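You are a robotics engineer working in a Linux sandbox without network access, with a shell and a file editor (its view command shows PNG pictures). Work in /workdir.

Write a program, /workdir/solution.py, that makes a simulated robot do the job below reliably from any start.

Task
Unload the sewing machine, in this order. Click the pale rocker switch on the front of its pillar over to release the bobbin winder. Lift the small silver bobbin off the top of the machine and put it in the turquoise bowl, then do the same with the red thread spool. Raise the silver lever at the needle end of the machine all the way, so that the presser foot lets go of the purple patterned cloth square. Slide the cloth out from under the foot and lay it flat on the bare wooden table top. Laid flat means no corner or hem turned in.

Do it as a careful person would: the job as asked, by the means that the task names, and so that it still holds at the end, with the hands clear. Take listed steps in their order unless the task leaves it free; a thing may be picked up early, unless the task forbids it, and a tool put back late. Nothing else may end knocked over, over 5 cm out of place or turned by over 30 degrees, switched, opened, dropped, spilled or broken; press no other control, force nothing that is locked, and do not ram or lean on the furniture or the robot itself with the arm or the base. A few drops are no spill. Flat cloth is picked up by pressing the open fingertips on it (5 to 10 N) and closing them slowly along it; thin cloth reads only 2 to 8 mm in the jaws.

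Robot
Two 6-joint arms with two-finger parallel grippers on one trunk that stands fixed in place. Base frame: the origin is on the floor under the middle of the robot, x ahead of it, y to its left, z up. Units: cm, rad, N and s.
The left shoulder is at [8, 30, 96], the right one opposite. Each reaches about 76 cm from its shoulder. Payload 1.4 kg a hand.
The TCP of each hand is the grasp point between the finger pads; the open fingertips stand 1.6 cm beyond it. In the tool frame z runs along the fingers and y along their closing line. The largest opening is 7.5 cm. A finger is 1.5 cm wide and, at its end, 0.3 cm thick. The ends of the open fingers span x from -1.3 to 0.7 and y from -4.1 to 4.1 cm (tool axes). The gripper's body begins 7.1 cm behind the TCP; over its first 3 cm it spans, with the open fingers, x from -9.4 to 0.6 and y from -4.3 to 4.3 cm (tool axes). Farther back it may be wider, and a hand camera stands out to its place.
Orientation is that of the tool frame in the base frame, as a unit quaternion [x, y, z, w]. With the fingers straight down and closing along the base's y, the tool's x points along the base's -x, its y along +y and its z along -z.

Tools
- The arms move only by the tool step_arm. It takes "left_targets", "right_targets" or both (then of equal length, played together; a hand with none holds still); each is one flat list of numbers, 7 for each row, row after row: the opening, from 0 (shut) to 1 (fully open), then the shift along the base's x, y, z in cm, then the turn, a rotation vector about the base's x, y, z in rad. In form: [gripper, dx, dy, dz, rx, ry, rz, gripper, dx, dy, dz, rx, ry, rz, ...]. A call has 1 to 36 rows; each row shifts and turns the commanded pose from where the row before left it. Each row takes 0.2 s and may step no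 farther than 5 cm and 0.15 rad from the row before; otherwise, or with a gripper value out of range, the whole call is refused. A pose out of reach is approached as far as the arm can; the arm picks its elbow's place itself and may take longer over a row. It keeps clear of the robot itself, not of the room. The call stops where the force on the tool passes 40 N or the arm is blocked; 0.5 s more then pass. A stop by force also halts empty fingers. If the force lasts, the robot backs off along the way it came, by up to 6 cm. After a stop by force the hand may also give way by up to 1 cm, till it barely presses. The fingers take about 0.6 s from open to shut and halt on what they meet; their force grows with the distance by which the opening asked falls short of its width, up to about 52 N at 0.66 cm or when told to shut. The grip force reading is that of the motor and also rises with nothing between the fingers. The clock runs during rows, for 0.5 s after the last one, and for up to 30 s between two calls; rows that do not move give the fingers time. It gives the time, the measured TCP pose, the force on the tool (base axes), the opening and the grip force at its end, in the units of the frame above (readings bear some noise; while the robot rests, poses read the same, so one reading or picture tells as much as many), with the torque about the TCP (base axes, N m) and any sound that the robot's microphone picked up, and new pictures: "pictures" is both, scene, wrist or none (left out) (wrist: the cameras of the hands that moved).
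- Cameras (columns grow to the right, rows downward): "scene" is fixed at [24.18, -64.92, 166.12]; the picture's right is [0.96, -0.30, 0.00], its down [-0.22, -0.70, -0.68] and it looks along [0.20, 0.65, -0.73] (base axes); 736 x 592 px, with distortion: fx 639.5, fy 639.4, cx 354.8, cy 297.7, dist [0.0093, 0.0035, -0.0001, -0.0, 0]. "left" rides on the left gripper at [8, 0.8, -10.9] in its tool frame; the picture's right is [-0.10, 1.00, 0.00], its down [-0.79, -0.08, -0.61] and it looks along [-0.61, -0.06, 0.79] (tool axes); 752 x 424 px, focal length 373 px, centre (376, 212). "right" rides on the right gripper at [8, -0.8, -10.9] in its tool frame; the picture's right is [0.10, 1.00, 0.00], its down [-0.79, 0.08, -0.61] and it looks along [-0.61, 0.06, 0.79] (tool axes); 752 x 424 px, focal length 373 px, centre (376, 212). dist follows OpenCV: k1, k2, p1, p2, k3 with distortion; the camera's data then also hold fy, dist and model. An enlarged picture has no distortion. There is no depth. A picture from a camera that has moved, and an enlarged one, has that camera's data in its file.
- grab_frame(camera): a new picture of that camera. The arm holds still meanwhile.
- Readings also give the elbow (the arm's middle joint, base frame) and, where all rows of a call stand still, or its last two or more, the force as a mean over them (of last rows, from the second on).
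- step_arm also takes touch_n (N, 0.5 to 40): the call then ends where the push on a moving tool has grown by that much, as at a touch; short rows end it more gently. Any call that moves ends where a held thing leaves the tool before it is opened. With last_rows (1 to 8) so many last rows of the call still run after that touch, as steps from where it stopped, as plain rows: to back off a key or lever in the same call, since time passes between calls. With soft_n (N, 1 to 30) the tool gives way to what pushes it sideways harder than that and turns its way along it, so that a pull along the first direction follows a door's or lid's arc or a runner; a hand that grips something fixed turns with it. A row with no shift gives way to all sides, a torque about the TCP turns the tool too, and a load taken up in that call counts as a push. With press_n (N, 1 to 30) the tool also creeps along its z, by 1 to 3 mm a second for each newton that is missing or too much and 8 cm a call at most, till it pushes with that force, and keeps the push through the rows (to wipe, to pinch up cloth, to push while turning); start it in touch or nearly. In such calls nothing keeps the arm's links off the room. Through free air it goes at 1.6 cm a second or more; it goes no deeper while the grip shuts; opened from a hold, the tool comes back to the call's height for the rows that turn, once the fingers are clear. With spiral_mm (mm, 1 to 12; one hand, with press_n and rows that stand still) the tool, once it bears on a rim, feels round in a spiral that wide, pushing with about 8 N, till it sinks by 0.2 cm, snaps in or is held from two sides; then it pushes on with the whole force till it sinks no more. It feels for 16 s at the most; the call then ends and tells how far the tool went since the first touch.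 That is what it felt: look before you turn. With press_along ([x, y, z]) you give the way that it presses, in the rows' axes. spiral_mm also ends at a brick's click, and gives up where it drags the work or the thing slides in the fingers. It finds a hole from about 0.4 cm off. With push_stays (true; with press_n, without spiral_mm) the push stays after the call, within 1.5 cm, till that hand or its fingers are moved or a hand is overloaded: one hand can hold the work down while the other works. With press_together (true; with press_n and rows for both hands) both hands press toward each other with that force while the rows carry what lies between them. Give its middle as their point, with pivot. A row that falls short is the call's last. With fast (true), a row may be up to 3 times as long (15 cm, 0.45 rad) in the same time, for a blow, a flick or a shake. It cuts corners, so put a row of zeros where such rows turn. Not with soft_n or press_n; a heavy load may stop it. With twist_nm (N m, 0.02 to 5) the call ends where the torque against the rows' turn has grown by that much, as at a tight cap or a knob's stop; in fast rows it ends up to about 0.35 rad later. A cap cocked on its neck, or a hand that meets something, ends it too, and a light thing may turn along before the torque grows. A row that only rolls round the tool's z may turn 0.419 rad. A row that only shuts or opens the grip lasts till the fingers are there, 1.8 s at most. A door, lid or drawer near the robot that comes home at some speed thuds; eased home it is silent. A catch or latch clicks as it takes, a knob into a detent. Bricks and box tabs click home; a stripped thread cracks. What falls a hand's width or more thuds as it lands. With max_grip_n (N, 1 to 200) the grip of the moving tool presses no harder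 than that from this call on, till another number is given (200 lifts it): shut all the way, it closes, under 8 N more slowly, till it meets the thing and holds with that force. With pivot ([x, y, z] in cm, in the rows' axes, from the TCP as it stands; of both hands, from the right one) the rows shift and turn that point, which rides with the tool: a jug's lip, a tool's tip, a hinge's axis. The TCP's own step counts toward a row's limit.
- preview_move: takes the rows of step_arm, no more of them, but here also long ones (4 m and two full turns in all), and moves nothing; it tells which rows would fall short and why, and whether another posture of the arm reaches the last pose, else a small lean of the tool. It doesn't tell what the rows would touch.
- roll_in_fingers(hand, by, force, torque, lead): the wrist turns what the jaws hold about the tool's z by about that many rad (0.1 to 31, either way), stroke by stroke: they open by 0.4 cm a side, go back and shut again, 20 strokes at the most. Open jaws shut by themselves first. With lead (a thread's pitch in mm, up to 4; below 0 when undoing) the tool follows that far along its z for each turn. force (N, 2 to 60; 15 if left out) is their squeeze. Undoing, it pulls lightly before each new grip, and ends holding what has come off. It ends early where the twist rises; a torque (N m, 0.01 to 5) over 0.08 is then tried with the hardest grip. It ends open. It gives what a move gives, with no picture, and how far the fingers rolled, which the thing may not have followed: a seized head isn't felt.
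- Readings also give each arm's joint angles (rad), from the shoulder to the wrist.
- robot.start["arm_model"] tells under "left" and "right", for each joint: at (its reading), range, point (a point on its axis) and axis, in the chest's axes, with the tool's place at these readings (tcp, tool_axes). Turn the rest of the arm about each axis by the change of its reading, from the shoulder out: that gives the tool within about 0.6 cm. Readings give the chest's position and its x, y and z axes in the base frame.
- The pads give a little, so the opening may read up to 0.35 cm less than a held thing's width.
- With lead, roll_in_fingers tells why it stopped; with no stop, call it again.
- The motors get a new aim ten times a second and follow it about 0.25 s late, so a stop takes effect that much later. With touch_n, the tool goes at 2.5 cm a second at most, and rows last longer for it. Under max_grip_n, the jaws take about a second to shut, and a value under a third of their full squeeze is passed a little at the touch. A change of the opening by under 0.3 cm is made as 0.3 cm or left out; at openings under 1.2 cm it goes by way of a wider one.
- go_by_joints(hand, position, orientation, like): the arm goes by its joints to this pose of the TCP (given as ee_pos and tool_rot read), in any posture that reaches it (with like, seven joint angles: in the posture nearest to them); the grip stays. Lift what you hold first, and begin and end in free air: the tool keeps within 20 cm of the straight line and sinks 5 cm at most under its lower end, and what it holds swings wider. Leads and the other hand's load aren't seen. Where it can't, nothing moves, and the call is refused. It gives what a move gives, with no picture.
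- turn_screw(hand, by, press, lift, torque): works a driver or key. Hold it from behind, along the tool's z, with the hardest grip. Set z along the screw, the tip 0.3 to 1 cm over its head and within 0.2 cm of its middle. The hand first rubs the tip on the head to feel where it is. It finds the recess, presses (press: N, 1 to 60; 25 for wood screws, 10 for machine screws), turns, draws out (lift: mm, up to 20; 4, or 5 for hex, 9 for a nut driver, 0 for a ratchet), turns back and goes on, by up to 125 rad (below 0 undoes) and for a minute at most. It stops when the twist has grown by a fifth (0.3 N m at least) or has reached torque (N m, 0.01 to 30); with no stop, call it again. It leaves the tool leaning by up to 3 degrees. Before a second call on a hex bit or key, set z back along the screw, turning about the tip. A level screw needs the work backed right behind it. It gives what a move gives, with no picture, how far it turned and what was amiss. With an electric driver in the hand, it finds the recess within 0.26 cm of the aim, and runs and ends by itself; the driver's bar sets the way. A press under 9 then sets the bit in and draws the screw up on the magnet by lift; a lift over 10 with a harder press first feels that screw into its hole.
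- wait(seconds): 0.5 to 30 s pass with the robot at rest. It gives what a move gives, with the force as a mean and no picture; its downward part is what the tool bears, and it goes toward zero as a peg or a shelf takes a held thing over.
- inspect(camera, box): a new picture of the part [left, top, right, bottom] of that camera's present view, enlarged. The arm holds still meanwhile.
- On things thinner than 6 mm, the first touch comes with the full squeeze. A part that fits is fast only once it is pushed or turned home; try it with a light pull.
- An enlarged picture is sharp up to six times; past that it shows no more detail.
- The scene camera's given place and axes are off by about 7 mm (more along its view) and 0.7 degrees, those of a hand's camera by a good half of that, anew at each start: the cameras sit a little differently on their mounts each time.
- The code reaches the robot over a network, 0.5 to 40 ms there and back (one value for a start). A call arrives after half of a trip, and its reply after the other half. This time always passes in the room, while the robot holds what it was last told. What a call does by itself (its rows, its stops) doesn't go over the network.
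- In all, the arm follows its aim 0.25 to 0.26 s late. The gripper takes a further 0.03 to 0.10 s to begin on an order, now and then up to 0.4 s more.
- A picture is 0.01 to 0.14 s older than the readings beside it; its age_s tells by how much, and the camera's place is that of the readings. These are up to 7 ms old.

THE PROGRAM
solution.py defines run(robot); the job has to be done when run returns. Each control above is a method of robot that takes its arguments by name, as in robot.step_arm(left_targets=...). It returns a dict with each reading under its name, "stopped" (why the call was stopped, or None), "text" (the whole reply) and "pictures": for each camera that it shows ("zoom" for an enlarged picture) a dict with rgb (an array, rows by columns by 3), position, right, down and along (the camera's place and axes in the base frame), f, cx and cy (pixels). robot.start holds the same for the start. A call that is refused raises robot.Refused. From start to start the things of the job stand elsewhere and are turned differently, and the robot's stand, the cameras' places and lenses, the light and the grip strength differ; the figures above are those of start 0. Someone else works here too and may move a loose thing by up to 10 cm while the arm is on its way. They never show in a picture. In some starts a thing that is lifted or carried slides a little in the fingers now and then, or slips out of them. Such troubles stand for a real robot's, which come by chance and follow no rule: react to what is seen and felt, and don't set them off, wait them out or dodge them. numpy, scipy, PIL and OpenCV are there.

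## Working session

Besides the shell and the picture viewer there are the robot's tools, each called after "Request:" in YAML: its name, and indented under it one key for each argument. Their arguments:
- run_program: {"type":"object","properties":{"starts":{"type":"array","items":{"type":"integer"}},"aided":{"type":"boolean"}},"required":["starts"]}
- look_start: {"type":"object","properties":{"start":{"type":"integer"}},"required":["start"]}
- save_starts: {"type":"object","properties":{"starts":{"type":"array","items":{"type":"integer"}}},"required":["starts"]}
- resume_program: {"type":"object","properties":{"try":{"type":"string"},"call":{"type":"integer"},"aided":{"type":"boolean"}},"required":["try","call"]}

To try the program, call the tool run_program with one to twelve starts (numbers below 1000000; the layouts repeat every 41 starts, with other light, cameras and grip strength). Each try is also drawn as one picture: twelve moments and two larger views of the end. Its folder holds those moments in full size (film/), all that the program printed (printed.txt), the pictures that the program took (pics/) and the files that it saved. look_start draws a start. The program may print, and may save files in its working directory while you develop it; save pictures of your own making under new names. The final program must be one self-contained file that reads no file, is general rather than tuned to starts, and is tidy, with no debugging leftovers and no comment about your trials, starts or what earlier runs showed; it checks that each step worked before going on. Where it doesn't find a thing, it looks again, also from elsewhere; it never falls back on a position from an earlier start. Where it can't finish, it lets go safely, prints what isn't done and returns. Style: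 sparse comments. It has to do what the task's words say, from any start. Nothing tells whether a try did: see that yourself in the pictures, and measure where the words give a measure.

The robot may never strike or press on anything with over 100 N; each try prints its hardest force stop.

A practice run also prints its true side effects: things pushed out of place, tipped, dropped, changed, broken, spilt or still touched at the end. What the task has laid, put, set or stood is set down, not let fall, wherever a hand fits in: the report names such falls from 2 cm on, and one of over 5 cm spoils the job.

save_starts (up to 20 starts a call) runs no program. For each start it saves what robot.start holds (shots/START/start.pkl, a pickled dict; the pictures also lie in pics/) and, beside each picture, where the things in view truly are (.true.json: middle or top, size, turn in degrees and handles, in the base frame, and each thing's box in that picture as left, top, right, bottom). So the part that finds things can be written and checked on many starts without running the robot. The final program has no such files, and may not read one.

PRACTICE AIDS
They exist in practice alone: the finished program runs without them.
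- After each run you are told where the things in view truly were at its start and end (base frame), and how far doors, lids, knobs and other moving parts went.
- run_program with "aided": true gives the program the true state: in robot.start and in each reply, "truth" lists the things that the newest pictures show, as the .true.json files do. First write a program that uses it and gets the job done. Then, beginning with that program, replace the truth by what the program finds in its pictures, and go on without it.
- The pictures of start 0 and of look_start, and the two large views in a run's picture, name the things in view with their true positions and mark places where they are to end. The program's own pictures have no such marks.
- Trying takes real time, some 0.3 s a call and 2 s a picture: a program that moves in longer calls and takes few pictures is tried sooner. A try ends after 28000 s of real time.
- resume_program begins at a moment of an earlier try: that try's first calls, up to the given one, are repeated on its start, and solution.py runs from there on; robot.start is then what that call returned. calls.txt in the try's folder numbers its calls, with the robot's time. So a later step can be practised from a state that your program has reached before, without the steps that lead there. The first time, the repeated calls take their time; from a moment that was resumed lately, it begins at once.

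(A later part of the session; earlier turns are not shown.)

```bash
cd /workdir; md5sum solution.py dev/final_d.py; ls runs | grep ^080; for d in runs/080_*; do echo "== $d"; cat $d/printed.txt; done
```

```text
793f792c360373fc6e5894e22c5d6aab  solution.py
793f792c360373fc6e5894e22c5d6aab  dev/final_d.py
080_start131114
080_start163708
080_start186659
080_start224339
080_start292257
080_start343391
080_start357965
080_start5909
080_start680189
080_start798529
080_start869593
080_start923050
== runs/080_start131114
== runs/080_start163708
== runs/080_start186659
== runs/080_start224339
== runs/080_start292257
== runs/080_start343391
== runs/080_start357965
== runs/080_start5909
== runs/080_start680189
== runs/080_start798529
== runs/080_start869593
== runs/080_start923050
```

```bash
cd /workdir/dev; python3 t61.py 080; ls -la view/ ../view 2>/dev/null | head -30
```

```text
131114 q0.59 quad 0.938 bulge 1.099 [12.3 12.2 12.6 12.5] gap to machine 3.0
163708 q0.62 quad 0.887 bulge 1.121 [12.2 11.9 12.5 11.6] gap to machine 3.4
186659 q0.63 quad 0.902 bulge 1.116 [12.  12.3 11.8 12.5] gap to machine 3.4
224339 q0.64 quad 0.902 bulge 1.102 [12.5 12.1 12.2 11.8] gap to machine 3.0
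292257 q0.60 quad 0.899 bulge 1.107 [12.3 11.8 12.6 12. ] gap to machine 3.4
343391 q0.64 quad 0.960 bulge 1.116 [12.5 12.2 12.9 12.6] gap to machine 2.6
357965 q0.63 quad 0.929 bulge 1.106 [12.5 12.1 12.6 12.1] gap to machine 3.2
5909 q0.61 quad 0.932 bulge 1.102 [12.6 12.  12.7 12.2] gap to machine 3.5
680189 q0.60 quad 0.905 bulge 1.109 [11.8 12.7 12.  12.2] gap to machine 3.3
798529 q0.65 quad 0.929 bulge 1.109 [12.2 12.  12.9 12.2] gap to machine 4.9
869593 q0.69 quad 0.924 bulge 1.103 [12.  12.2 12.7 12.4] gap to machine 2.9
923050 q0.61 quad 0.912 bulge 1.110 [12.4 11.9 12.7 11.8] gap to machine 3.9
../view:
total 14380
drwxr-xr-x  2 agent agent    4096 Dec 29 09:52 .
drwxr-xr-x 14 agent agent    4096 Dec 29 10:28 ..
-rw-r--r--  1 agent agent 2179800 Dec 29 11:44 a.png
-rw-r--r--  1 agent agent 2117615 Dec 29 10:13 b.png
-rw-r--r--  1 agent agent 1963887 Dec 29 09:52 c.png
-rw-r--r--  1 agent agent 2971834 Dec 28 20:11 g0.png
-rw-r--r--  1 agent agent 3552616 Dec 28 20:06 g1.png
-rw-r--r--  1 agent agent 1917458 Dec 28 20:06 g2.png
```

View /workdir/view/a.png

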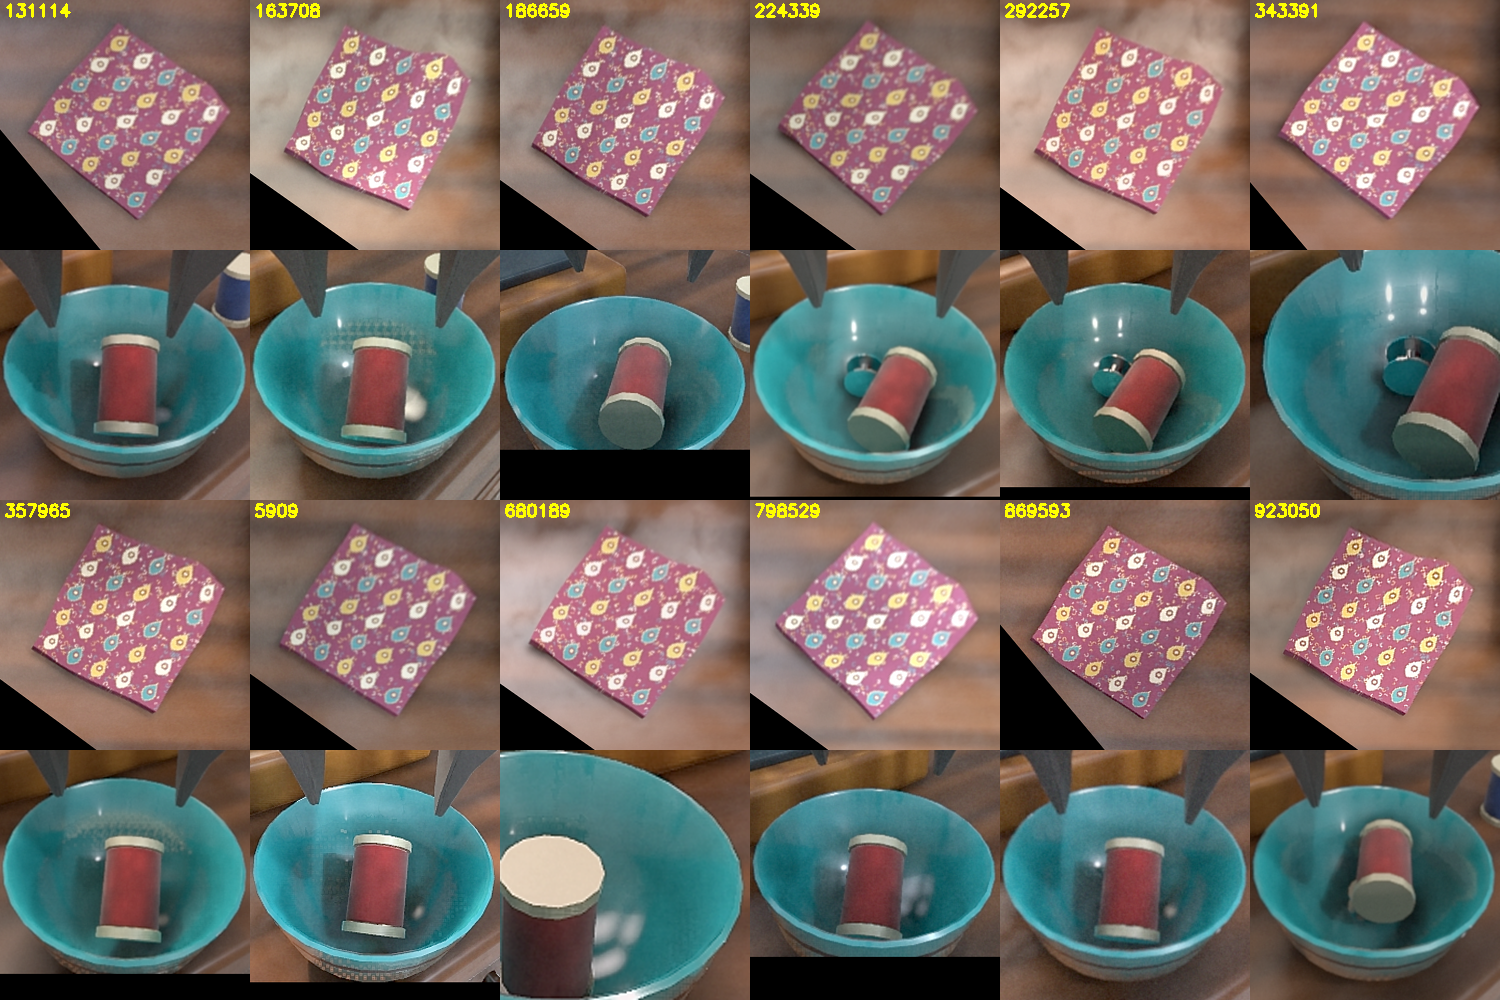

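```bash
cd /workdir/dev; cat t50.py; python3 t50.py 080_start186659 080_start923050
```

```text
from t40 import *
rows=[]
for run in sys.argv[1:]:
    fs=sorted(glob.glob(f'/workdir/runs/{run}/pics/*_right.png')); got=[]
    for f in fs:
        v=View(pic(f)); b=v.blobs(v.turquoise(),9,3000)
        if b:
            lo,hi=b[0].min(0),b[0].max(0); c=((lo+hi)/2).astype(int); r=int(max(hi-lo)/2*1.05)
            im=cv2.copyMakeBorder(gam(v.raw,0.75),300,300,300,300,0)[c[1]+300-r:c[1]+300+r,c[0]+300-r:c[0]+300+r]
            got.append(label(cv2.resize(im,(240,240),interpolation=cv2.INTER_CUBIC)[::-1,::-1],run[9:]+' '+f[-13:-10]))
    got=got[-6:]; rows.append(np.concatenate(got+[np.zeros_like(got[0])]*(6-len(got)),1))
cv2.imwrite('/workdir/view/a.png',np.concatenate(rows)[...,::-1])
```

```bash
cd /workdir; ls runs/080_start798529; ls runs/080_start798529/pics | grep png | tr '\n' ' '; echo; ls runs/080_start292257/pics | grep png | tr '\n' ' '; echo; ls runs/080_start131114/pics | grep png | tr '\n' ' '; cat dev/t51.py
```

```text
calls.txt
film
film.png
pics
printed.txt
solution.py
000_left.png 000_right.png 000_scene.png 005_right.png 007_right.png 008_scene.png 012_right.png 014_right.png 015_right.png 018_right.png 020_right.png 023_right.png 025_right.png 028_right.png 034_right.png 038_right.png 043_right.png 048_right.png 057_right.png 059_right.png 061_right.png 065_right.png 068_right.png 071_right.png 077_right.png 079_right.png 087_right.png 089_right.png 092_right.png 095_right.png 099_right.png 101_right.png 107_right.png 121_right.png 126_left.png 128_left.png 132_left.png 134_left.png 136_left.png 138_left.png 142_left.png 160_left.png 163_left.png 167_left.png 184_left.png 
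000_left.png 000_right.png 000_scene.png 005_right.png 007_right.png 008_scene.png 012_right.png 014_right.png 015_right.png 018_right.png 020_right.png 023_right.png 025_right.png 034_right.png 036_right.png 053_right.png 057_right.png 062_right.png 068_right.png 076_right.png 078_right.png 080_right.png 084_right.png 087_right.png 089_right.png 091_right.png 093_right.png 102_right.png 105_right.png 107_right.png 110_right.png 114_right.png 117_right.png 119_right.png 133_right.png 138_left.png 140_left.png 144_left.png 146_left.png 148_left.png 150_left.png 152_left.png 170_left.png 
000_left.png 000_right.png 000_scene.png 005_right.png 007_right.png 008_scene.png 012_right.png 014_right.png 015_right.png 018_right.png 020_right.png 023_right.png 025_right.png 030_right.png 041_right.png 045_right.png 047_right.png 049_right.png 059_right.png 061_right.png 063_right.png 067_right.png 070_right.png 072_right.png 075_right.png 078_right.png 086_right.png 088_right.png 090_right.png 094_right.png 098_right.png 100_right.png 102_right.png 116_right.png 121_left.png 123_left.png 127_left.png 129_left.png 131_left.png 133_left.png 137_left.png 155_left.png from t40 import *
ims=[]
for spec in sys.argv[1:]:
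    run,_,n=spec.partition(':')
    s=int(run.split('start')[1]); fs=sorted(glob.glob(f'/workdir/runs/{run}/pics/*_left.png'))
    f=fs[-1] if not n else f'/workdir/runs/{run}/pics/{n}_left.png'
    v,q=seen(f,s); c=find_cloth(v); m=c.mean(0); k=corners_of(c); A=ConvexHull(k[:,:2]).volume
    print(run,f[-12:-9],'q%.2f'%q,'quad %.3f hull/quad %.3f'%(A/CLOTH_SIDE**2,ConvexHull(c[:,:2]).volume/A),norm(k-np.roll(k,1,0),axis=1).round(1),lies_flat(c))
    g=np.stack(np.meshgrid(np.linspace(-11,11,440),np.linspace(11,-11,440),[0.7]),-1).reshape(440,440,3)+m*[1,1,0]
    im=cv2.remap(gam(v.raw,0.7),v.project(g).astype(np.float32),None,cv2.INTER_CUBIC)
    ims.append(label(im,run[9:]+' '+f[-12:-9]))
while len(ims)%3: ims.append(np.zeros_like(ims[0]))
cv2.imwrite('/workdir/view/a.png',np.concatenate([np.concatenate(ims[i:i+3],1) for i in range(0,len(ims),3)])[...,::-1])
```

View /workdir/view/a.png

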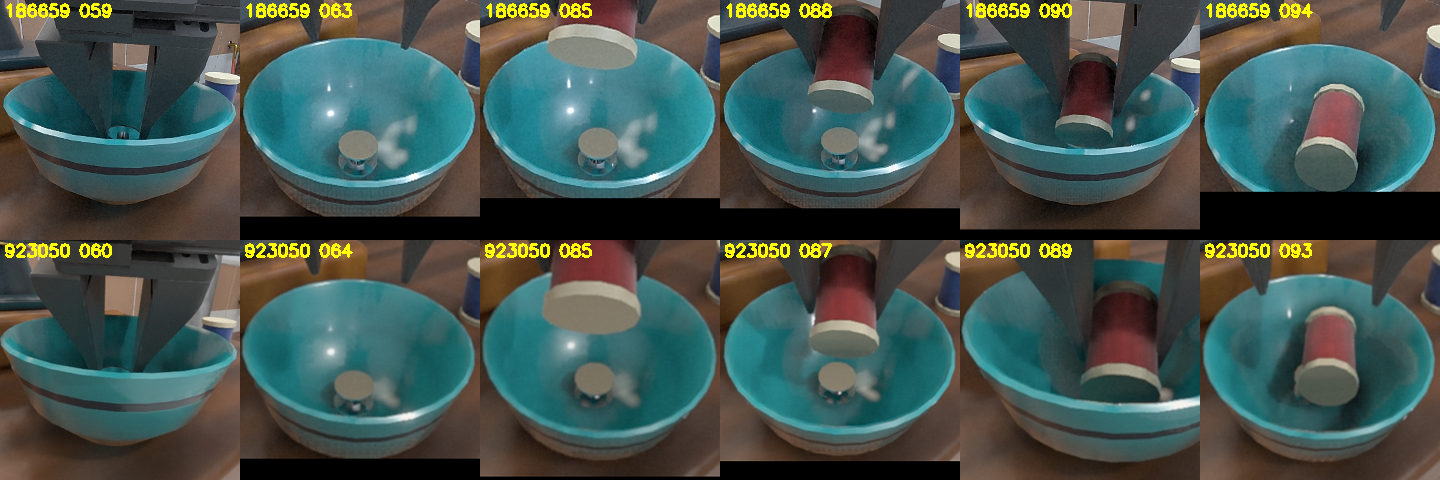

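```bash
cd /workdir/dev; python3 t51.py 080_start798529:160 080_start798529:163 080_start798529:167 080_start798529:184 080_start163708 080_start292257; sed -n '125,190p' ../runs/080_start798529/calls.txt | cut -c1-170
```

```text
080_start798529 160 q0.59 quad 0.732 hull/quad 1.162 [ 8.  12.1 12.  12.3] False
080_start798529 163 q0.88 quad 0.647 hull/quad 1.178 [10.9 11.1 12.3  7.6] False
080_start798529 167 q0.80 quad 0.619 hull/quad 1.199 [10.6 11.6 11.7  7.3] False
080_start798529 184 q0.65 quad 0.929 hull/quad 1.109 [12.2 12.  12.9 12.2] True
080_start163708 159 q0.62 quad 0.887 hull/quad 1.121 [12.2 11.9 12.5 11.6] True
080_start292257 170 q0.59 quad 0.902 hull/quad 1.107 [12.3 11.8 12.6 12. ] True
125 173.4 s step_arm
126 175.5 s step_arm
127 177.2 s step_arm
128 180.8 s step_arm
129 182.5 s step_arm
130 183.6 s step_arm
131 186.7 s step_arm
132 188.7 s step_arm
133 188.7 s grab_frame
134 190.7 s step_arm
135 196.3 s step_arm
136 196.3 s grab_frame
137 197.8 s step_arm
138 199.0 s step_arm
139 199.0 s grab_frame
140 200.1 s step_arm
141 201.8 s step_arm
142 210.4 s step_arm
143 212.1 s step_arm
144 214.6 s step_arm
145 217.3 s step_arm
146 221.4 s step_arm
147 223.1 s step_arm
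148 226.6 s step_arm
149 228.3 s step_arm
150 229.4 s step_arm
151 234.8 s step_arm
152 236.9 s step_arm
153 237.0 s grab_frame
154 240.2 s step_arm
```

```bash
cd /workdir; sed -n '24,70p' runs/080_start292257/calls.txt | cut -c1-170
```

```text
24 36.0 s step_arm
25 37.1 s step_arm
26 38.3 s step_arm
27 39.4 s step_arm
28 39.5 s grab_frame
29 40.7 s step_arm
30 40.7 s grab_frame
31 42.6 s step_arm
32 44.3 s step_arm
33 46.1 s step_arm
34 47.8 s step_arm
35 49.5 s step_arm
36 51.3 s step_arm
37 53.0 s step_arm
38 54.7 s step_arm
39 56.5 s step_arm
40 58.2 s step_arm
41 59.6 s step_arm
42 61.5 s step_arm
43 61.6 s grab_frame
44 63.2 s step_arm
45 64.3 s step_arm
46 65.5 s step_arm
47 65.5 s grab_frame
48 67.0 s step_arm
49 68.1 s step_arm
50 69.2 s step_arm
51 69.3 s grab_frame
52 70.5 s step_arm
53 71.7 s step_arm
54 72.8 s step_arm
55 73.9 s step_arm
56 74.0 s grab_frame
57 76.2 s step_arm
58 78.0 s step_arm
59 79.7 s step_arm
60 81.6 s step_arm
61 85.0 s step_arm
62 85.0 s grab_frame
63 87.1 s step_arm
64 87.1 s grab_frame
65 89.0 s step_arm
66 89.0 s grab_frame
67 90.4 s step_arm
68 92.2 s step_arm
69 92.2 s grab_frame
70 96.1 s step_arm
```

View /workdir/view/a.png

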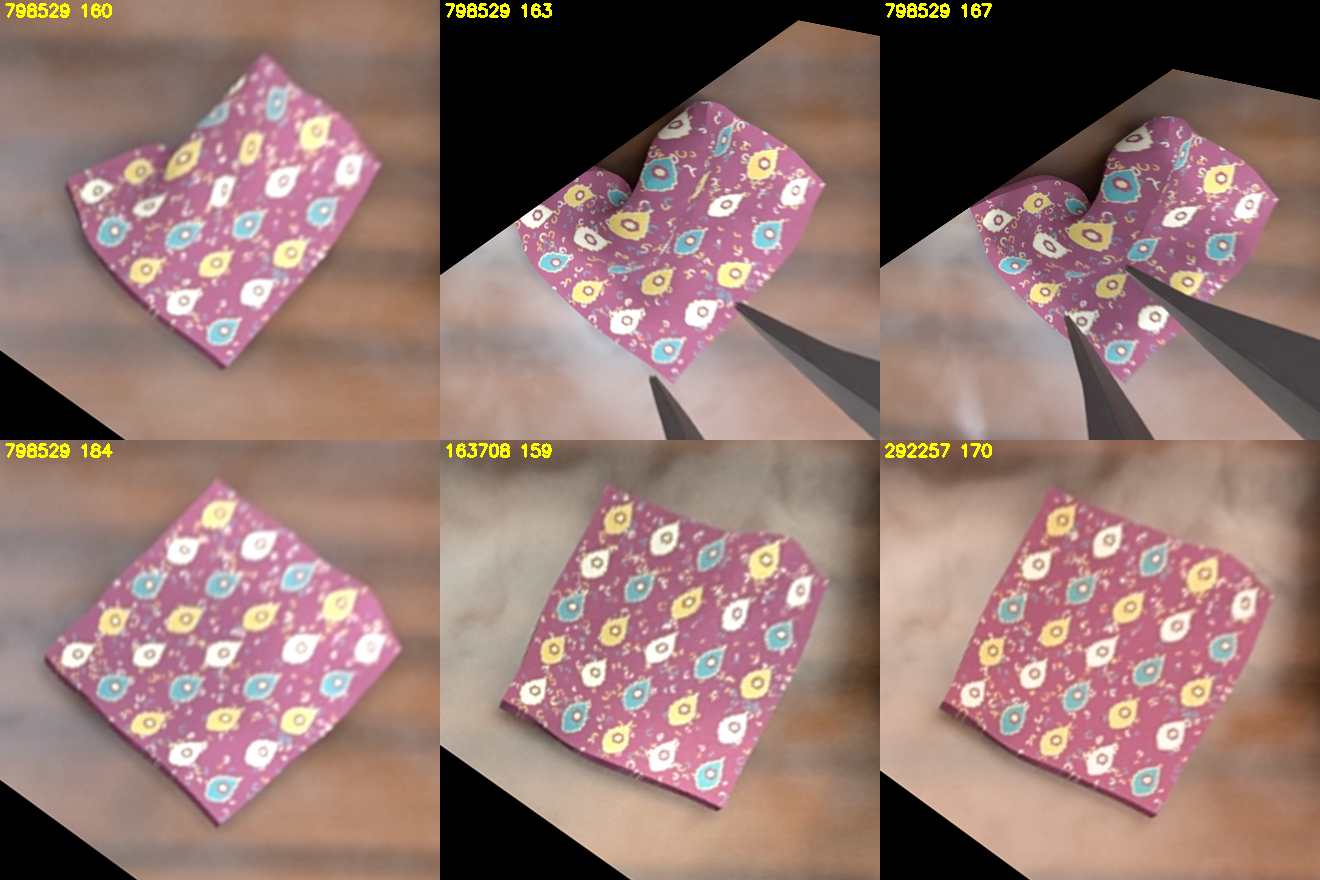

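```bash
cd /workdir; cat src/c_job.py
```

```text
# ----------------------------------------------------------------- the job

BARE_TABLE = np.array([-32.0, -6.0, 0.0])
OVER_TABLE = pose(facing(-25, 68), BARE_TABLE + [-1, -4, 17])
REST = {'left': pose(facing(-80, 70), [27, 34, 106]), 'right': pose(facing(-130, 70), [26, -50, 104])}


class Bobbin:
    name, width, length, lying = 'bobbin', 2.0, 1.15, 0.9
    grasp, on_tool, opening, within = BOBBIN_CUP + Z * 0.35, np.array([0.7, 0, 0.3]), 3.6, 0.2
    held, below, ahead = box([-0.2, -1.2, -1], [1.8, 1.2, 1.6]), 1.9, 1.3
    truth = 'bobbin'  #DEV

    @staticmethod
    def shows(darkness, warm_area):
        return darkness > 0.4 or warm_area > 1.5


class Spool:
    name, width, length, lying = 'spool', 2.85, 4.25, 1.5
    grasp, on_tool, opening, within = SPOOL_CUP + Z * 0.8, np.array([0.7, 0, 0.2]), 5.5, 0.35
    held, below, ahead = box([-2.2, -1.7, -1.6], [3.2, 1.7, 2]), 2.7, -0.4
    truth = 'red thread spool'  #DEV

    @staticmethod
    def shows(_, warm_area):
        return warm_area > 6


class Job:
    def __init__(self, robot):
        self.robot = robot
        self.left, self.right = Hand(robot, 'left'), Hand(robot, 'right')
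        self.tilt, self.lever, self.on_top = ROCKER_TILT, LEVER_DOWN, {'spool', 'bobbin'}
        self.bowl, self.cloth, self.pinches, self.spreads = None, FOOT, 0, 0

    @property
    def parts(self):
        loose = spool_shape() * ('spool' in self.on_top) + bobbin_shape() * ('bobbin' in self.on_top)
        return BODY + rocker_shape(self.tilt) + lever_shape(self.lever) + loose

    def scene(self):
        view = View(self.robot.grab_frame(camera='scene')['pictures']['scene'])
        view.free[view.cover(self.left.silhouette() + self.right.silhouette())] = 0
        return view

    def first_views(self):
        """Pictures of the room from one place after another, each with how far its camera may be tilted."""
        for hand in (self.left, self.right):
            hand.move(shift(Z * 11) @ hand.tool, REST[hand.side], within=1.5)
        self.right.calibrate()
        yield self.scene(), 0.8
        for swing in (-70, -110):
            self.right.move(pose(facing(swing, 70), [28, -20, 104]), within=1.5)
            yield self.scene(), 0.8
            yield self.right.picture(), 2.5

    def find_machine(self):
        best = 0.45
        for view, tilt in self.first_views():
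            machine, support = find_machine(view, self.parts, tilt)
            dlog('machine', None if machine is None else machine[:3, 3], 'q', support)  #DEV
            dev_save(view, 'scene', self.parts if machine is not None else ())  #DEV
            if support > best:
                best, found, self.bowl = support, machine, find_bowl(view, self.parts)
            if best > 0.65:
                break
        if best == 0.45:
            raise Unfinished('it is in none of the pictures')
        self.left.machine = self.right.machine = found
        return True

    def face_machine(self):
        def overview(swing, pitch):
            return [pose(facing(swing, pitch), [5, -19, 24])]
        self.right.move(*overview(*self.right.choose([(-15, 35), (-25, 35), (-15, 50), (0, 60)], overview)), within=1.5)

    def take_bearings(self):
        hand = self.right
        self.face_machine()
        hand.calibrate()
        if not hand.look(self.parts).fitted:
            return False
        self.before = self.survey(), self.bowl
        return self.bowl is not None

    def survey(self, held=()):
        """Pictures from above of the table round the machine; the bowl is placed anew by them."""
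        hand, views = self.right, []
        if not held:
            hand.opening = FULL_WIDTH
        for point in ([22, -10, 0], [-20, -10, 0], [4, -14, 0]):
            swing = hand.bearing(point)
            hand.watch(point, 42, [(swing / 2, 100), (swing, 100), (swing / 2, 90), (swing, 90), (swing, 80)])
            views.append(hand.look(self.parts, held))
            bowl = find_bowl(views[-1], self.parts)
            dlog('  bowl', bowl)  #DEV
            if bowl is not None:
                self.bowl = bowl
        return views

    def click_rocker(self):
        hand, face = self.right, ROCKER + [0, -0.8, 1.1]
        axes = facing(0.5 * hand.bearing(face), 0)
        far, near, through = (placed(axes, face - axes[:, 2] * gap, TIP) for gap in (4, 0.8, -0.4))
        if 'click' not in hand.heard:
            hand.opening = 0
            hand.move(shift([-2, -6, 1]) @ far, far)
            hand.look(self.parts)
            if not hand.guide(near, self.parts, 0.2):
                return False
            hand.travel(through, pace=0.4, free=False)
            for force in (4, 7, 10, 13, 17, 21, 26, 32):
                if 'click' in hand.heard or hand.lean(axes[:, 2] * force):
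                    break
            hand.lean(np.zeros(3))
        hand.move(far)
        if 'click' in hand.heard:
            self.tilt = -ROCKER_TILT
        return self.tilt < 0

    def unload(self, thing):
        if self.right.holding:
            return self.put_in_bowl(thing)
        if thing.name in self.on_top:
            return self.lift_off(thing) and self.put_in_bowl(thing)
        self.right.move(self.way_into_bowl(thing)[0], within=1.5)
        return self.sees_in_bowl(thing) or (self.pick_up(thing) and self.put_in_bowl(thing))

    def lift_off(self, thing):
        hand = self.right

        def poses(swing, pitch, deep):
            axes, grasp = facing(swing, pitch), thing.grasp + Z * max(0, -0.012 * pitch)
            return [placed(axes, grasp + Z * up, thing.on_tool + Z * (deep + back))
                    for up, back in ((1, 7), (1, 3), (0.8, 0), (0, 0))]
        options = [(-20, 5, 0), (-28, 0, 0), (-28, -5, 0), (-30, -5, 0.4),
                   (-32, -10, 0.4), (-32, -10, 0.7), (-32, -15, 0.8)]
        far, near, above, around = poses(*hand.choose(options, poses, 0.17))
        hand.opening = thing.opening
        hand.move(shift([0, -5, 0]) @ far, far, within=1.0)
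        hand.look(self.parts)
        if not (hand.guide(near, self.parts, 0.3) and hand.guide(above, self.parts, 0.25)):
            hand.move(far)
            return False
        for _ in range(4):
            hand.guide(around, self.parts, thing.within)
            width = hand.grip(0, max_grip_n=25)
            if abs(width - thing.width) < 0.35:
                break
            hand.grip(thing.opening)
            around = shift(Z * (0.2 if width > thing.width else -0.2)) @ around
        else:
            self.on_top.discard(thing.name)
            hand.move(above, far)
            return False
        hand.holding = 0.5
        dev_state(self, 'gripped')  #DEV
        for force in (2, 4, 6, 8, 11, 15, 20):
            hand.lean(Z * force, steady=force > 2)
            if hand.tool[2, 3] > around[2, 3] + 2.2:
                break
        hand.unwind()
        self.on_top.discard(thing.name)
        dev_truth(self, thing.truth)  #DEV
        hand.travel(pose(facing(-20, 10), [around[0, 3] - 3, -11, 30]))
        return True

    def pick_up(self, thing):
        """Find a thing that has slipped by what has changed round the machine, and take it from above."""
        hand, (earlier, old_bowl) = self.right, self.before
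        views, bowl = self.survey(), bowl_shape(self.bowl)
        hidden = [part.points for part in BODY[4:] + lever_shape(self.lever) + bowl_shape(old_bowl) + bowl]
        found = [find_fallen(*pair, thing.lying, hidden) for pair in zip(views, earlier) if pair[0].fitted]
        strength, spot = max(found, key=lambda item: item[0], default=(0, None))
        dlog('  FALLEN', found)  #DEV
        dev_truth(self, thing.truth, 'turquoise bowl')  #DEV
        if strength < 0.13:
            self.on_top.add(thing.name)  # it may have dropped back on its pin
            return False
        hand.opening, swing = max(thing.width, thing.length) + 2.6, hand.bearing(spot)

        def poses(swing, pitch):
            axes = facing(swing, pitch)
            return [placed(axes, spot + Z * up - axes[:, 2] * back, TIP + X * 0.15)
                    for up, back in ((5, 6), (2, 2), (0.35, 0))]
        options = [(swing + more, pitch) for more in (0, 25, -25, 50, -50, 75, -75) for pitch in (70, 85, 55, 45)]
        far, near, around = poses(*hand.choose(options, poses, 0.05, OBSTACLES + bowl))
        hand.move(far, within=1.5)
        hand.guide(near, self.parts, 0.4, 2, bowl)
        hand.guide(around, self.parts, 0.25, 3, bowl)
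        width = hand.grip(0, max_grip_n=25)
        if min(abs(width - thing.width), abs(width - thing.length)) < 0.17:
            hand.holding = 0.5
        else:
            hand.grip(min(width + 3, FULL_WIDTH))
        hand.travel(near, far)
        return hand.holding > 0

    def way_into_bowl(self, thing):
        """Poses from above the bowl down to where the thing lies on its floor."""
        def poses(swing, pitch):
            axes, ahead = facing(swing, pitch), facing(swing, 0)[:, 2]
            stages = (BOWL_HEIGHT + 6, -3), (BOWL_HEIGHT + 2.5, 0), (BOWL_FLOOR + thing.below, thing.ahead)
            return [pose(axes, self.bowl + Z * up + ahead * on) for up, on in stages]
        swing = self.right.bearing(self.bowl)
        return poses(*self.right.choose([(swing, pitch) for pitch in (70, 60, 50, 45)], poses))

    def put_in_bowl(self, thing):
        hand, held, way = self.right, [thing.held], self.way_into_bowl(thing)
        hand.move(way[0], within=1.5)
        for stage in range(3):
            if stage:
                hand.travel(way[stage], pace=1.5, free=stage == 1)
            view, last = hand.look(self.parts, held, bowl_shape(self.bowl)), self.bowl
            bowl = find_bowl(view, self.parts) if stage < 2 else None
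            dlog('  bowl', bowl)  #DEV
            self.bowl = last if bowl is None else bowl
            if norm(self.bowl - last) > 2 or not shows_bowl(view, self.bowl):
                hand.travel(shift(Z * max(1, BOWL_HEIGHT + 6 - hand.tool[2, 3])) @ hand.tool)
                if bowl is None:
                    self.survey(held)
                return False
            way = shift(self.bowl - last) @ way
        hand.release(hand.width + 1.2)
        hand.move(way[1], way[0], within=1.5)
        dev_truth(self, thing.truth, 'turquoise bowl')  #DEV
        return self.sees_in_bowl(thing)

    def sees_in_bowl(self, thing):
        """Look into the bowl from here and then more steeply, since its near wall hides part of the floor."""
        hand = self.right
        for steeply in (False, True):
            if steeply:
                swing = hand.bearing(self.bowl)
                hand.watch(self.bowl, 27, [(swing, pitch) for pitch in (100, 90, 80)])
            view = hand.look(self.parts, (), bowl_shape(self.bowl))
            bowl = find_bowl(view, self.parts)
            dlog('  bowl after', bowl)  #DEV
            self.bowl = self.bowl if bowl is None else bowl
            dlog('  CONTENTS', bowl_contents(view, self.bowl))  #DEV
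            if shows_bowl(view, self.bowl) and thing.shows(*bowl_contents(view, self.bowl)):
                return True
        return False

    def raise_lever(self):
        """Grip the rod from the front left, clear of the tension knob, and roll it up to its stop."""
        hand = self.right

        def holding(ahead, angle, back=0.0):
            across = np.cross(ahead, lever_axis(angle))
            across /= norm(across)
            axes = np.c_[np.cross(across, ahead), across, ahead]
            return placed(axes, LEVER + 3.4 * lever_axis(angle), Z * (0.6 + back))

        def poses(swing, pitch):
            stages = (self.lever, 6), (self.lever, 2.5), (self.lever, 0), (-4, 0), (0, 5)
            return [holding(facing(swing, pitch)[:, 2], *stage) for stage in stages]
        far, near, around, _, _ = poses(*hand.choose([(-38, 3), (-38, 0), (-35, 5), (-35, 0)], poses, 0.12))
        hand.opening = 3.0
        if norm(hand.error(far)[0]) > 10:
            hand.travel(pose(facing(-25, 25, 20), [-12, -18, 19]), shift([0, -4, 2]) @ far)
        hand.move(far, within=1.0)
        hand.look(self.parts)
        hand.guide(near, self.parts, 0.3)
        hand.guide(around, self.parts, 0.25)
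        held, angle = abs(hand.grip(0, max_grip_n=40) - LEVER_THICK) < 0.35, self.lever
        dev_state(self, 'lever gripped')  #DEV
        for step in ([max(self.lever - 4, 4)] + [4] * 8) * held:
            arc = [holding(around[:3, 2], angle - part * step) for part in (0.25, 0.5, 0.75, 1)]
            stopped = hand.travel(*arc, pace=0.8, free=False)
            angle, before = np.degrees(np.arctan(-hand.tool[0, 1] / hand.tool[2, 1])), angle
            held = hand.width > 0.5
            dlog('   angle', angle, 'M', hand.machine[:3, :3].T @ hand.reply['right_moment'])  #DEV
            if stopped or not held or angle > before - (2.5 if angle < -1.5 else 1.3):
                break
        hand.grip(3.0)
        if held and angle < 8:
            hand.travel(shift(Z * 1.3) @ holding(around[:3, 2], 0), pace=0.5, free=False)
            hand.lean(Z * 3)
            hand.lean(np.zeros(3))
            angle = 0
        self.lever = np.clip(angle, 0, LEVER_DOWN)
        hand.travel(shift(Z * 0.5) @ holding(around[:3, 2], self.lever, 5), pace=1.5)
        self.lever = find_lever(hand.look(self.parts), self.lever)
        dlog('  LEVER', self.lever)  #DEV
        dev_truth(self, 'presser foot lever', 'presser foot')  #DEV
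        if self.lever == 0:
            self.park(hand)
        return self.lever == 0

    def park(self, hand):
        tool = hand.tool
        hand.move(pose(facing(-25, 35), [tool[0, 3], tool[1, 3] - 8, 24]), hand.placing(REST[hand.side]), within=1.5)

    def see_cloth(self):
        """Points all over the cloth, from a view that shows enough of it to judge by."""
        hand = self.left
        hand.opening = FULL_WIDTH
        for swing, elsewhere in ((-30, [-24, -4, 2]), (-10, [-36, -8, 0]), (-45, FOOT),
                                 (0, [-24, -12, 0]), (-20, FOOT), (-30, FOOT)):
            hand.watch(self.cloth, 39, [(swing + more, pitch) for pitch in (85, 75, 65, 55) for more in (0, -15)])
            if len(hand.shots) < 4:
                hand.calibrate()
                hand.grip(FULL_WIDTH)
            view = hand.look(self.parts)
            cloth = find_cloth(view) if view.fitted else None
            watched, self.cloth = self.cloth, elsewhere if cloth is None else cloth.mean(0)
            if cloth is None or norm(self.cloth - watched) > 5:
                continue
            dlog('  WHOLE', view.shows_all_round(cloth))  #DEV
            if view.shows_all_round(cloth) or on_machine(cloth) or lies_flat(cloth):
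                c = corners_of(cloth)  #DEV
                dev_save(view, 'cloth', marks=np.r_[c, [pinch_spot(cloth)]])  #DEV
                dlog('  CLOTH', c.round(1).tolist(), 'sides', norm(c - np.roll(c, 1, 0), axis=1), 'spot', pinch_spot(cloth))  #DEV
                return cloth
        raise Unfinished('the cloth is not to be seen')

    def lay_cloth(self):
        if not self.left.shots:
            self.left.calibrate()
        cloth = self.see_cloth()
        dev_truth(self, 'unsewn pot holder')  #DEV
        if on_machine(cloth):
            self.draw_cloth(cloth)
        elif lies_flat(cloth):
            hand = self.left
            hand.move(hand.placing(REST[hand.side]), within=1.5)
            return True
        else:
            self.spread_cloth(cloth)
        return False

    def take_cloth(self, grasp):
        """Set the fingertips on the cloth and pinch it, a little harder each time."""
        hand, back = self.left, -grasp[:3, 2]
        hand.move(shift(Z * 4 + back * 5) @ grasp, shift(Z * 2 + back * 2) @ grasp)
        hand.look(self.parts)
        hand.guide(shift(Z) @ grasp, self.parts, 0.3, 3)
        if norm(hand.error(shift(Z) @ grasp)[0]) > 0.8:
            return False
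        hand.travel(grasp, free=False)
        self.pinches += 1
        return hand.stroke(min(7 + self.pinches, 10), hand.opening, 0) > 0.1

    def carry_cloth(self, cloth, grasp, *path):
        """Take the cloth along the poses and spread the pinch out at the last."""
        hand = self.left
        held = self.take_cloth(grasp)
        dev_state(self, 'pinched')  #DEV
        for target in path:
            if not held or hand.travel(target, pace=1.0, free=False):
                break
            held, self.cloth = hand.width > 0.1, cloth.mean(0) + (target - grasp)[:3, 3]
            dev_cloth(self)  #DEV
        else:
            hand.stroke(5, 1.3, 6.5)
        hand.release(max(hand.opening, 4.5))
        hand.travel(shift(Z * 3 - hand.tool[:3, 2] * 3) @ hand.tool, OVER_TABLE)

    def draw_cloth(self, cloth):
        """Draw the cloth down onto the table by its front left corner."""
        hand, spot = self.left, pinch_spot(cloth)
        hand.opening = 4.0
        start = hand.choose([(-50, pitch) for pitch in ((50, 40, 35, 30, 25, 22) if spot[2] > 4 else (58, 65, 75, 50))],
                            lambda *angles: [placed(facing(*angles), spot, TOE)], 0.12, OBSTACLES[2:])
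        goal = np.array([np.clip(spot[0] - 6, -41, -37), -7, 0])

        def path(*end):
            for way, turned in ((0.33, 0.15), (0.55, 0.55), (0.76, 0.85), (1, 1)):
                place = spot + way * (goal - spot)
                place[2] = np.interp(place[0], [goal[0], -32, -27, -22.5], [0.9, 1.8, 4.0, 6.5])
                yield placed(facing(*np.add(start, turned * np.subtract(end, start))), place, TOE)
        end = hand.choose([(swing, pitch) for swing in (-75, -65, -50) for pitch in (58, 65, 75, 85)],
                          lambda *angles: list(path(*angles)))
        self.carry_cloth(cloth, placed(facing(*start), spot, TOE), *path(*end))

    def spread_cloth(self, cloth):
        """Lift the cloth by the middle of a hem, so that it hangs open, and lay it down again."""
        hand, hems = self.left, whole_hems(cloth)
        hand.opening, first, self.spreads = 3.5, self.spreads % 2, self.spreads + 1

        def poses(hem, pitch):
            middle, out = hems[hem]
            spot, swing = middle - 2.3 * out, (np.degrees(np.arctan2(out[1], out[0])) + 150) % 180 - 150
            places = spot, spot + Z * 7, BARE_TABLE - 5 * out + Z * 12, BARE_TABLE + 5.5 * out + Z * 0.9
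            return [placed(facing(swing, pitch), place, TOE) for place in places]
        options = [(hem, pitch) for hem in (first, 1 - first, 2) for pitch in (70, 80, 90, 60)]
        dlog('  HEMS', hems)  #DEV
        hand.travel(OVER_TABLE)
        self.carry_cloth(cloth, *poses(*hand.choose(options, poses, 0.06, OBSTACLES)))

    def persist(self, step, *args):
        """Try a step again until it has been seen to work."""
        blocks = 0
        for _ in range(10):
            try:
                if step(*args):
                    return
                dlog('RETRY')  #DEV
            except Slipped:
                dlog('SLIPPED')  #DEV
                continue
            except Blocked:
                dlog('BLOCKED')  #DEV
                for hand in (self.left, self.right):
                    if hand.reply['stopped']:
                        hand.back_off()
                blocks += 1
                if blocks > 1:
                    raise Unfinished('something is in the way')
        raise Unfinished('it failed again and again')

    def let_go(self):
        """Set down what is still held, away from the bowl, and take the hands clear."""
        hand = self.right
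        if hand.holding:
            spot = max(np.array([[-15, -16, 2.2], [2, -16, 2.2]]), key=lambda place: norm(place - self.bowl))
            axes, hand.holding = facing(hand.bearing(spot), 55), 0.0
            if not hand.travel(pose(axes, spot + Z * 10), free=False):
                hand.travel(pose(axes, spot), pace=1.5, free=False)
        for hand in (self.left, self.right):
            if hand.clearance([hand.tool], BODY + lever_shape(self.lever)) < 4:
                hand.release(min(hand.width + 1.5, FULL_WIDTH))
                hand.back_off()


def run(robot):
    job = Job(robot)
    steps = [('find the sewing machine', job.find_machine),
             ('find the bowl', job.take_bearings),
             ('click the rocker switch', job.click_rocker),
             ('put the bobbin in the bowl', job.unload, Bobbin),
             ('put the spool in the bowl', job.unload, Spool),
             ('raise the lever', job.raise_lever),
             ('lay the cloth on the table', job.lay_cloth)]
    steps = steps[dev_start(job):]  #DEV
    try:
        while steps:
            job.persist(*steps[0][1:])
            steps.pop(0)
            dev_state(job, str(7 - len(steps)))  #DEV
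    except Exception as reason:
        dlog(__import__('traceback').format_exc())  #DEV
        print('Could not %s: %s.' % (steps[0][0], reason))
        print('Not done: %s.' % ', '.join(step[0] for step in steps))
        job.let_go()
```

```bash
cd /workdir; python3 - <<'E'
import cv2,numpy as np
def sheet(run,names,out,cols=3):
    ims=[]
    for n in names:
        im=cv2.imread(f'runs/{run}/pics/{n}.png'); im=cv2.resize(im,(600,338))[::-1,::-1].copy()
        cv2.putText(im,n,(5,20),0,0.7,(0,255,255),2); ims.append(im)
    while len(ims)%cols: ims.append(ims[0]*0)
    cv2.imwrite(out,np.concatenate([np.concatenate(ims[i:i+cols],1) for i in range(0,len(ims),cols)]))
sheet('080_start292257',['023_right','025_right','034_right','036_right','053_right','057_right','062_right','068_right','076_right'],'view/b.png')
E
sed -n '1,24p' runs/080_start292257/calls.txt | cut -c1-100 | tr '\n' ';'; echo; sed -n '1,60p' runs/080_start131114/calls.txt | tr '\n' ';'
```

```text
1 2.8 s step_arm;2 6.3 s step_arm;3 7.5 s step_arm;4 7.5 s grab_frame;5 9.1 s step_arm;6 9.1 s grab_frame;7 9.2 s grab_frame;8 14.7 s step_arm;9 17.1 s step_arm;10 17.1 s grab_frame;11 19.1 s step_arm;12 19.1 s grab_frame;13 19.3 s grab_frame;14 22.0 s step_arm;15 22.1 s grab_frame;16 25.4 s step_arm;17 25.4 s grab_frame;18 27.7 s step_arm;19 27.8 s grab_frame;20 32.0 s step_arm;21 32.1 s grab_frame;22 33.7 s step_arm;23 34.9 s step_arm;24 36.0 s step_arm;
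1 2.6 s step_arm;2 6.1 s step_arm;3 7.2 s step_arm;4 7.2 s grab_frame;5 8.8 s step_arm;6 8.8 s grab_frame;7 8.9 s grab_frame;8 14.4 s step_arm;9 15.9 s step_arm;10 15.9 s grab_frame;11 17.4 s step_arm;12 17.5 s grab_frame;13 17.7 s grab_frame;14 20.2 s step_arm;15 20.2 s grab_frame;16 23.3 s step_arm;17 23.3 s grab_frame;18 25.6 s step_arm;19 25.6 s grab_frame;20 30.3 s step_arm;21 30.3 s grab_frame;22 32.0 s step_arm;23 33.1 s step_arm;24 34.2 s step_arm;25 34.2 s grab_frame;26 35.9 s step_arm;27 37.6 s step_arm;28 39.3 s step_arm;29 41.0 s step_arm;30 42.7 s step_arm;31 44.5 s step_arm;32 45.8 s step_arm;33 47.7 s step_arm;34 47.7 s grab_frame;35 49.3 s step_arm;36 50.5 s step_arm;37 50.5 s grab_frame;38 52.1 s step_arm;39 52.1 s grab_frame;40 53.4 s step_arm;41 53.4 s grab_frame;42 55.4 s step_arm;43 57.1 s step_arm;44 58.8 s step_arm;45 60.6 s step_arm;46 62.5 s step_arm;47 65.8 s step_arm;48 65.8 s grab_frame;49 67.7 s step_arm;50 67.7 s grab_frame;51 69.5 s step_arm;52 69.6 s grab_frame;53 71.0 s step_arm;54 72.7 s step_arm;55 72.7 s grab_frame;56 76.8 s step_arm;57 76.8 s grab_frame;58 78.5 s step_arm;59 78.5 s grab_frame;60 80.1 s step_arm;
```

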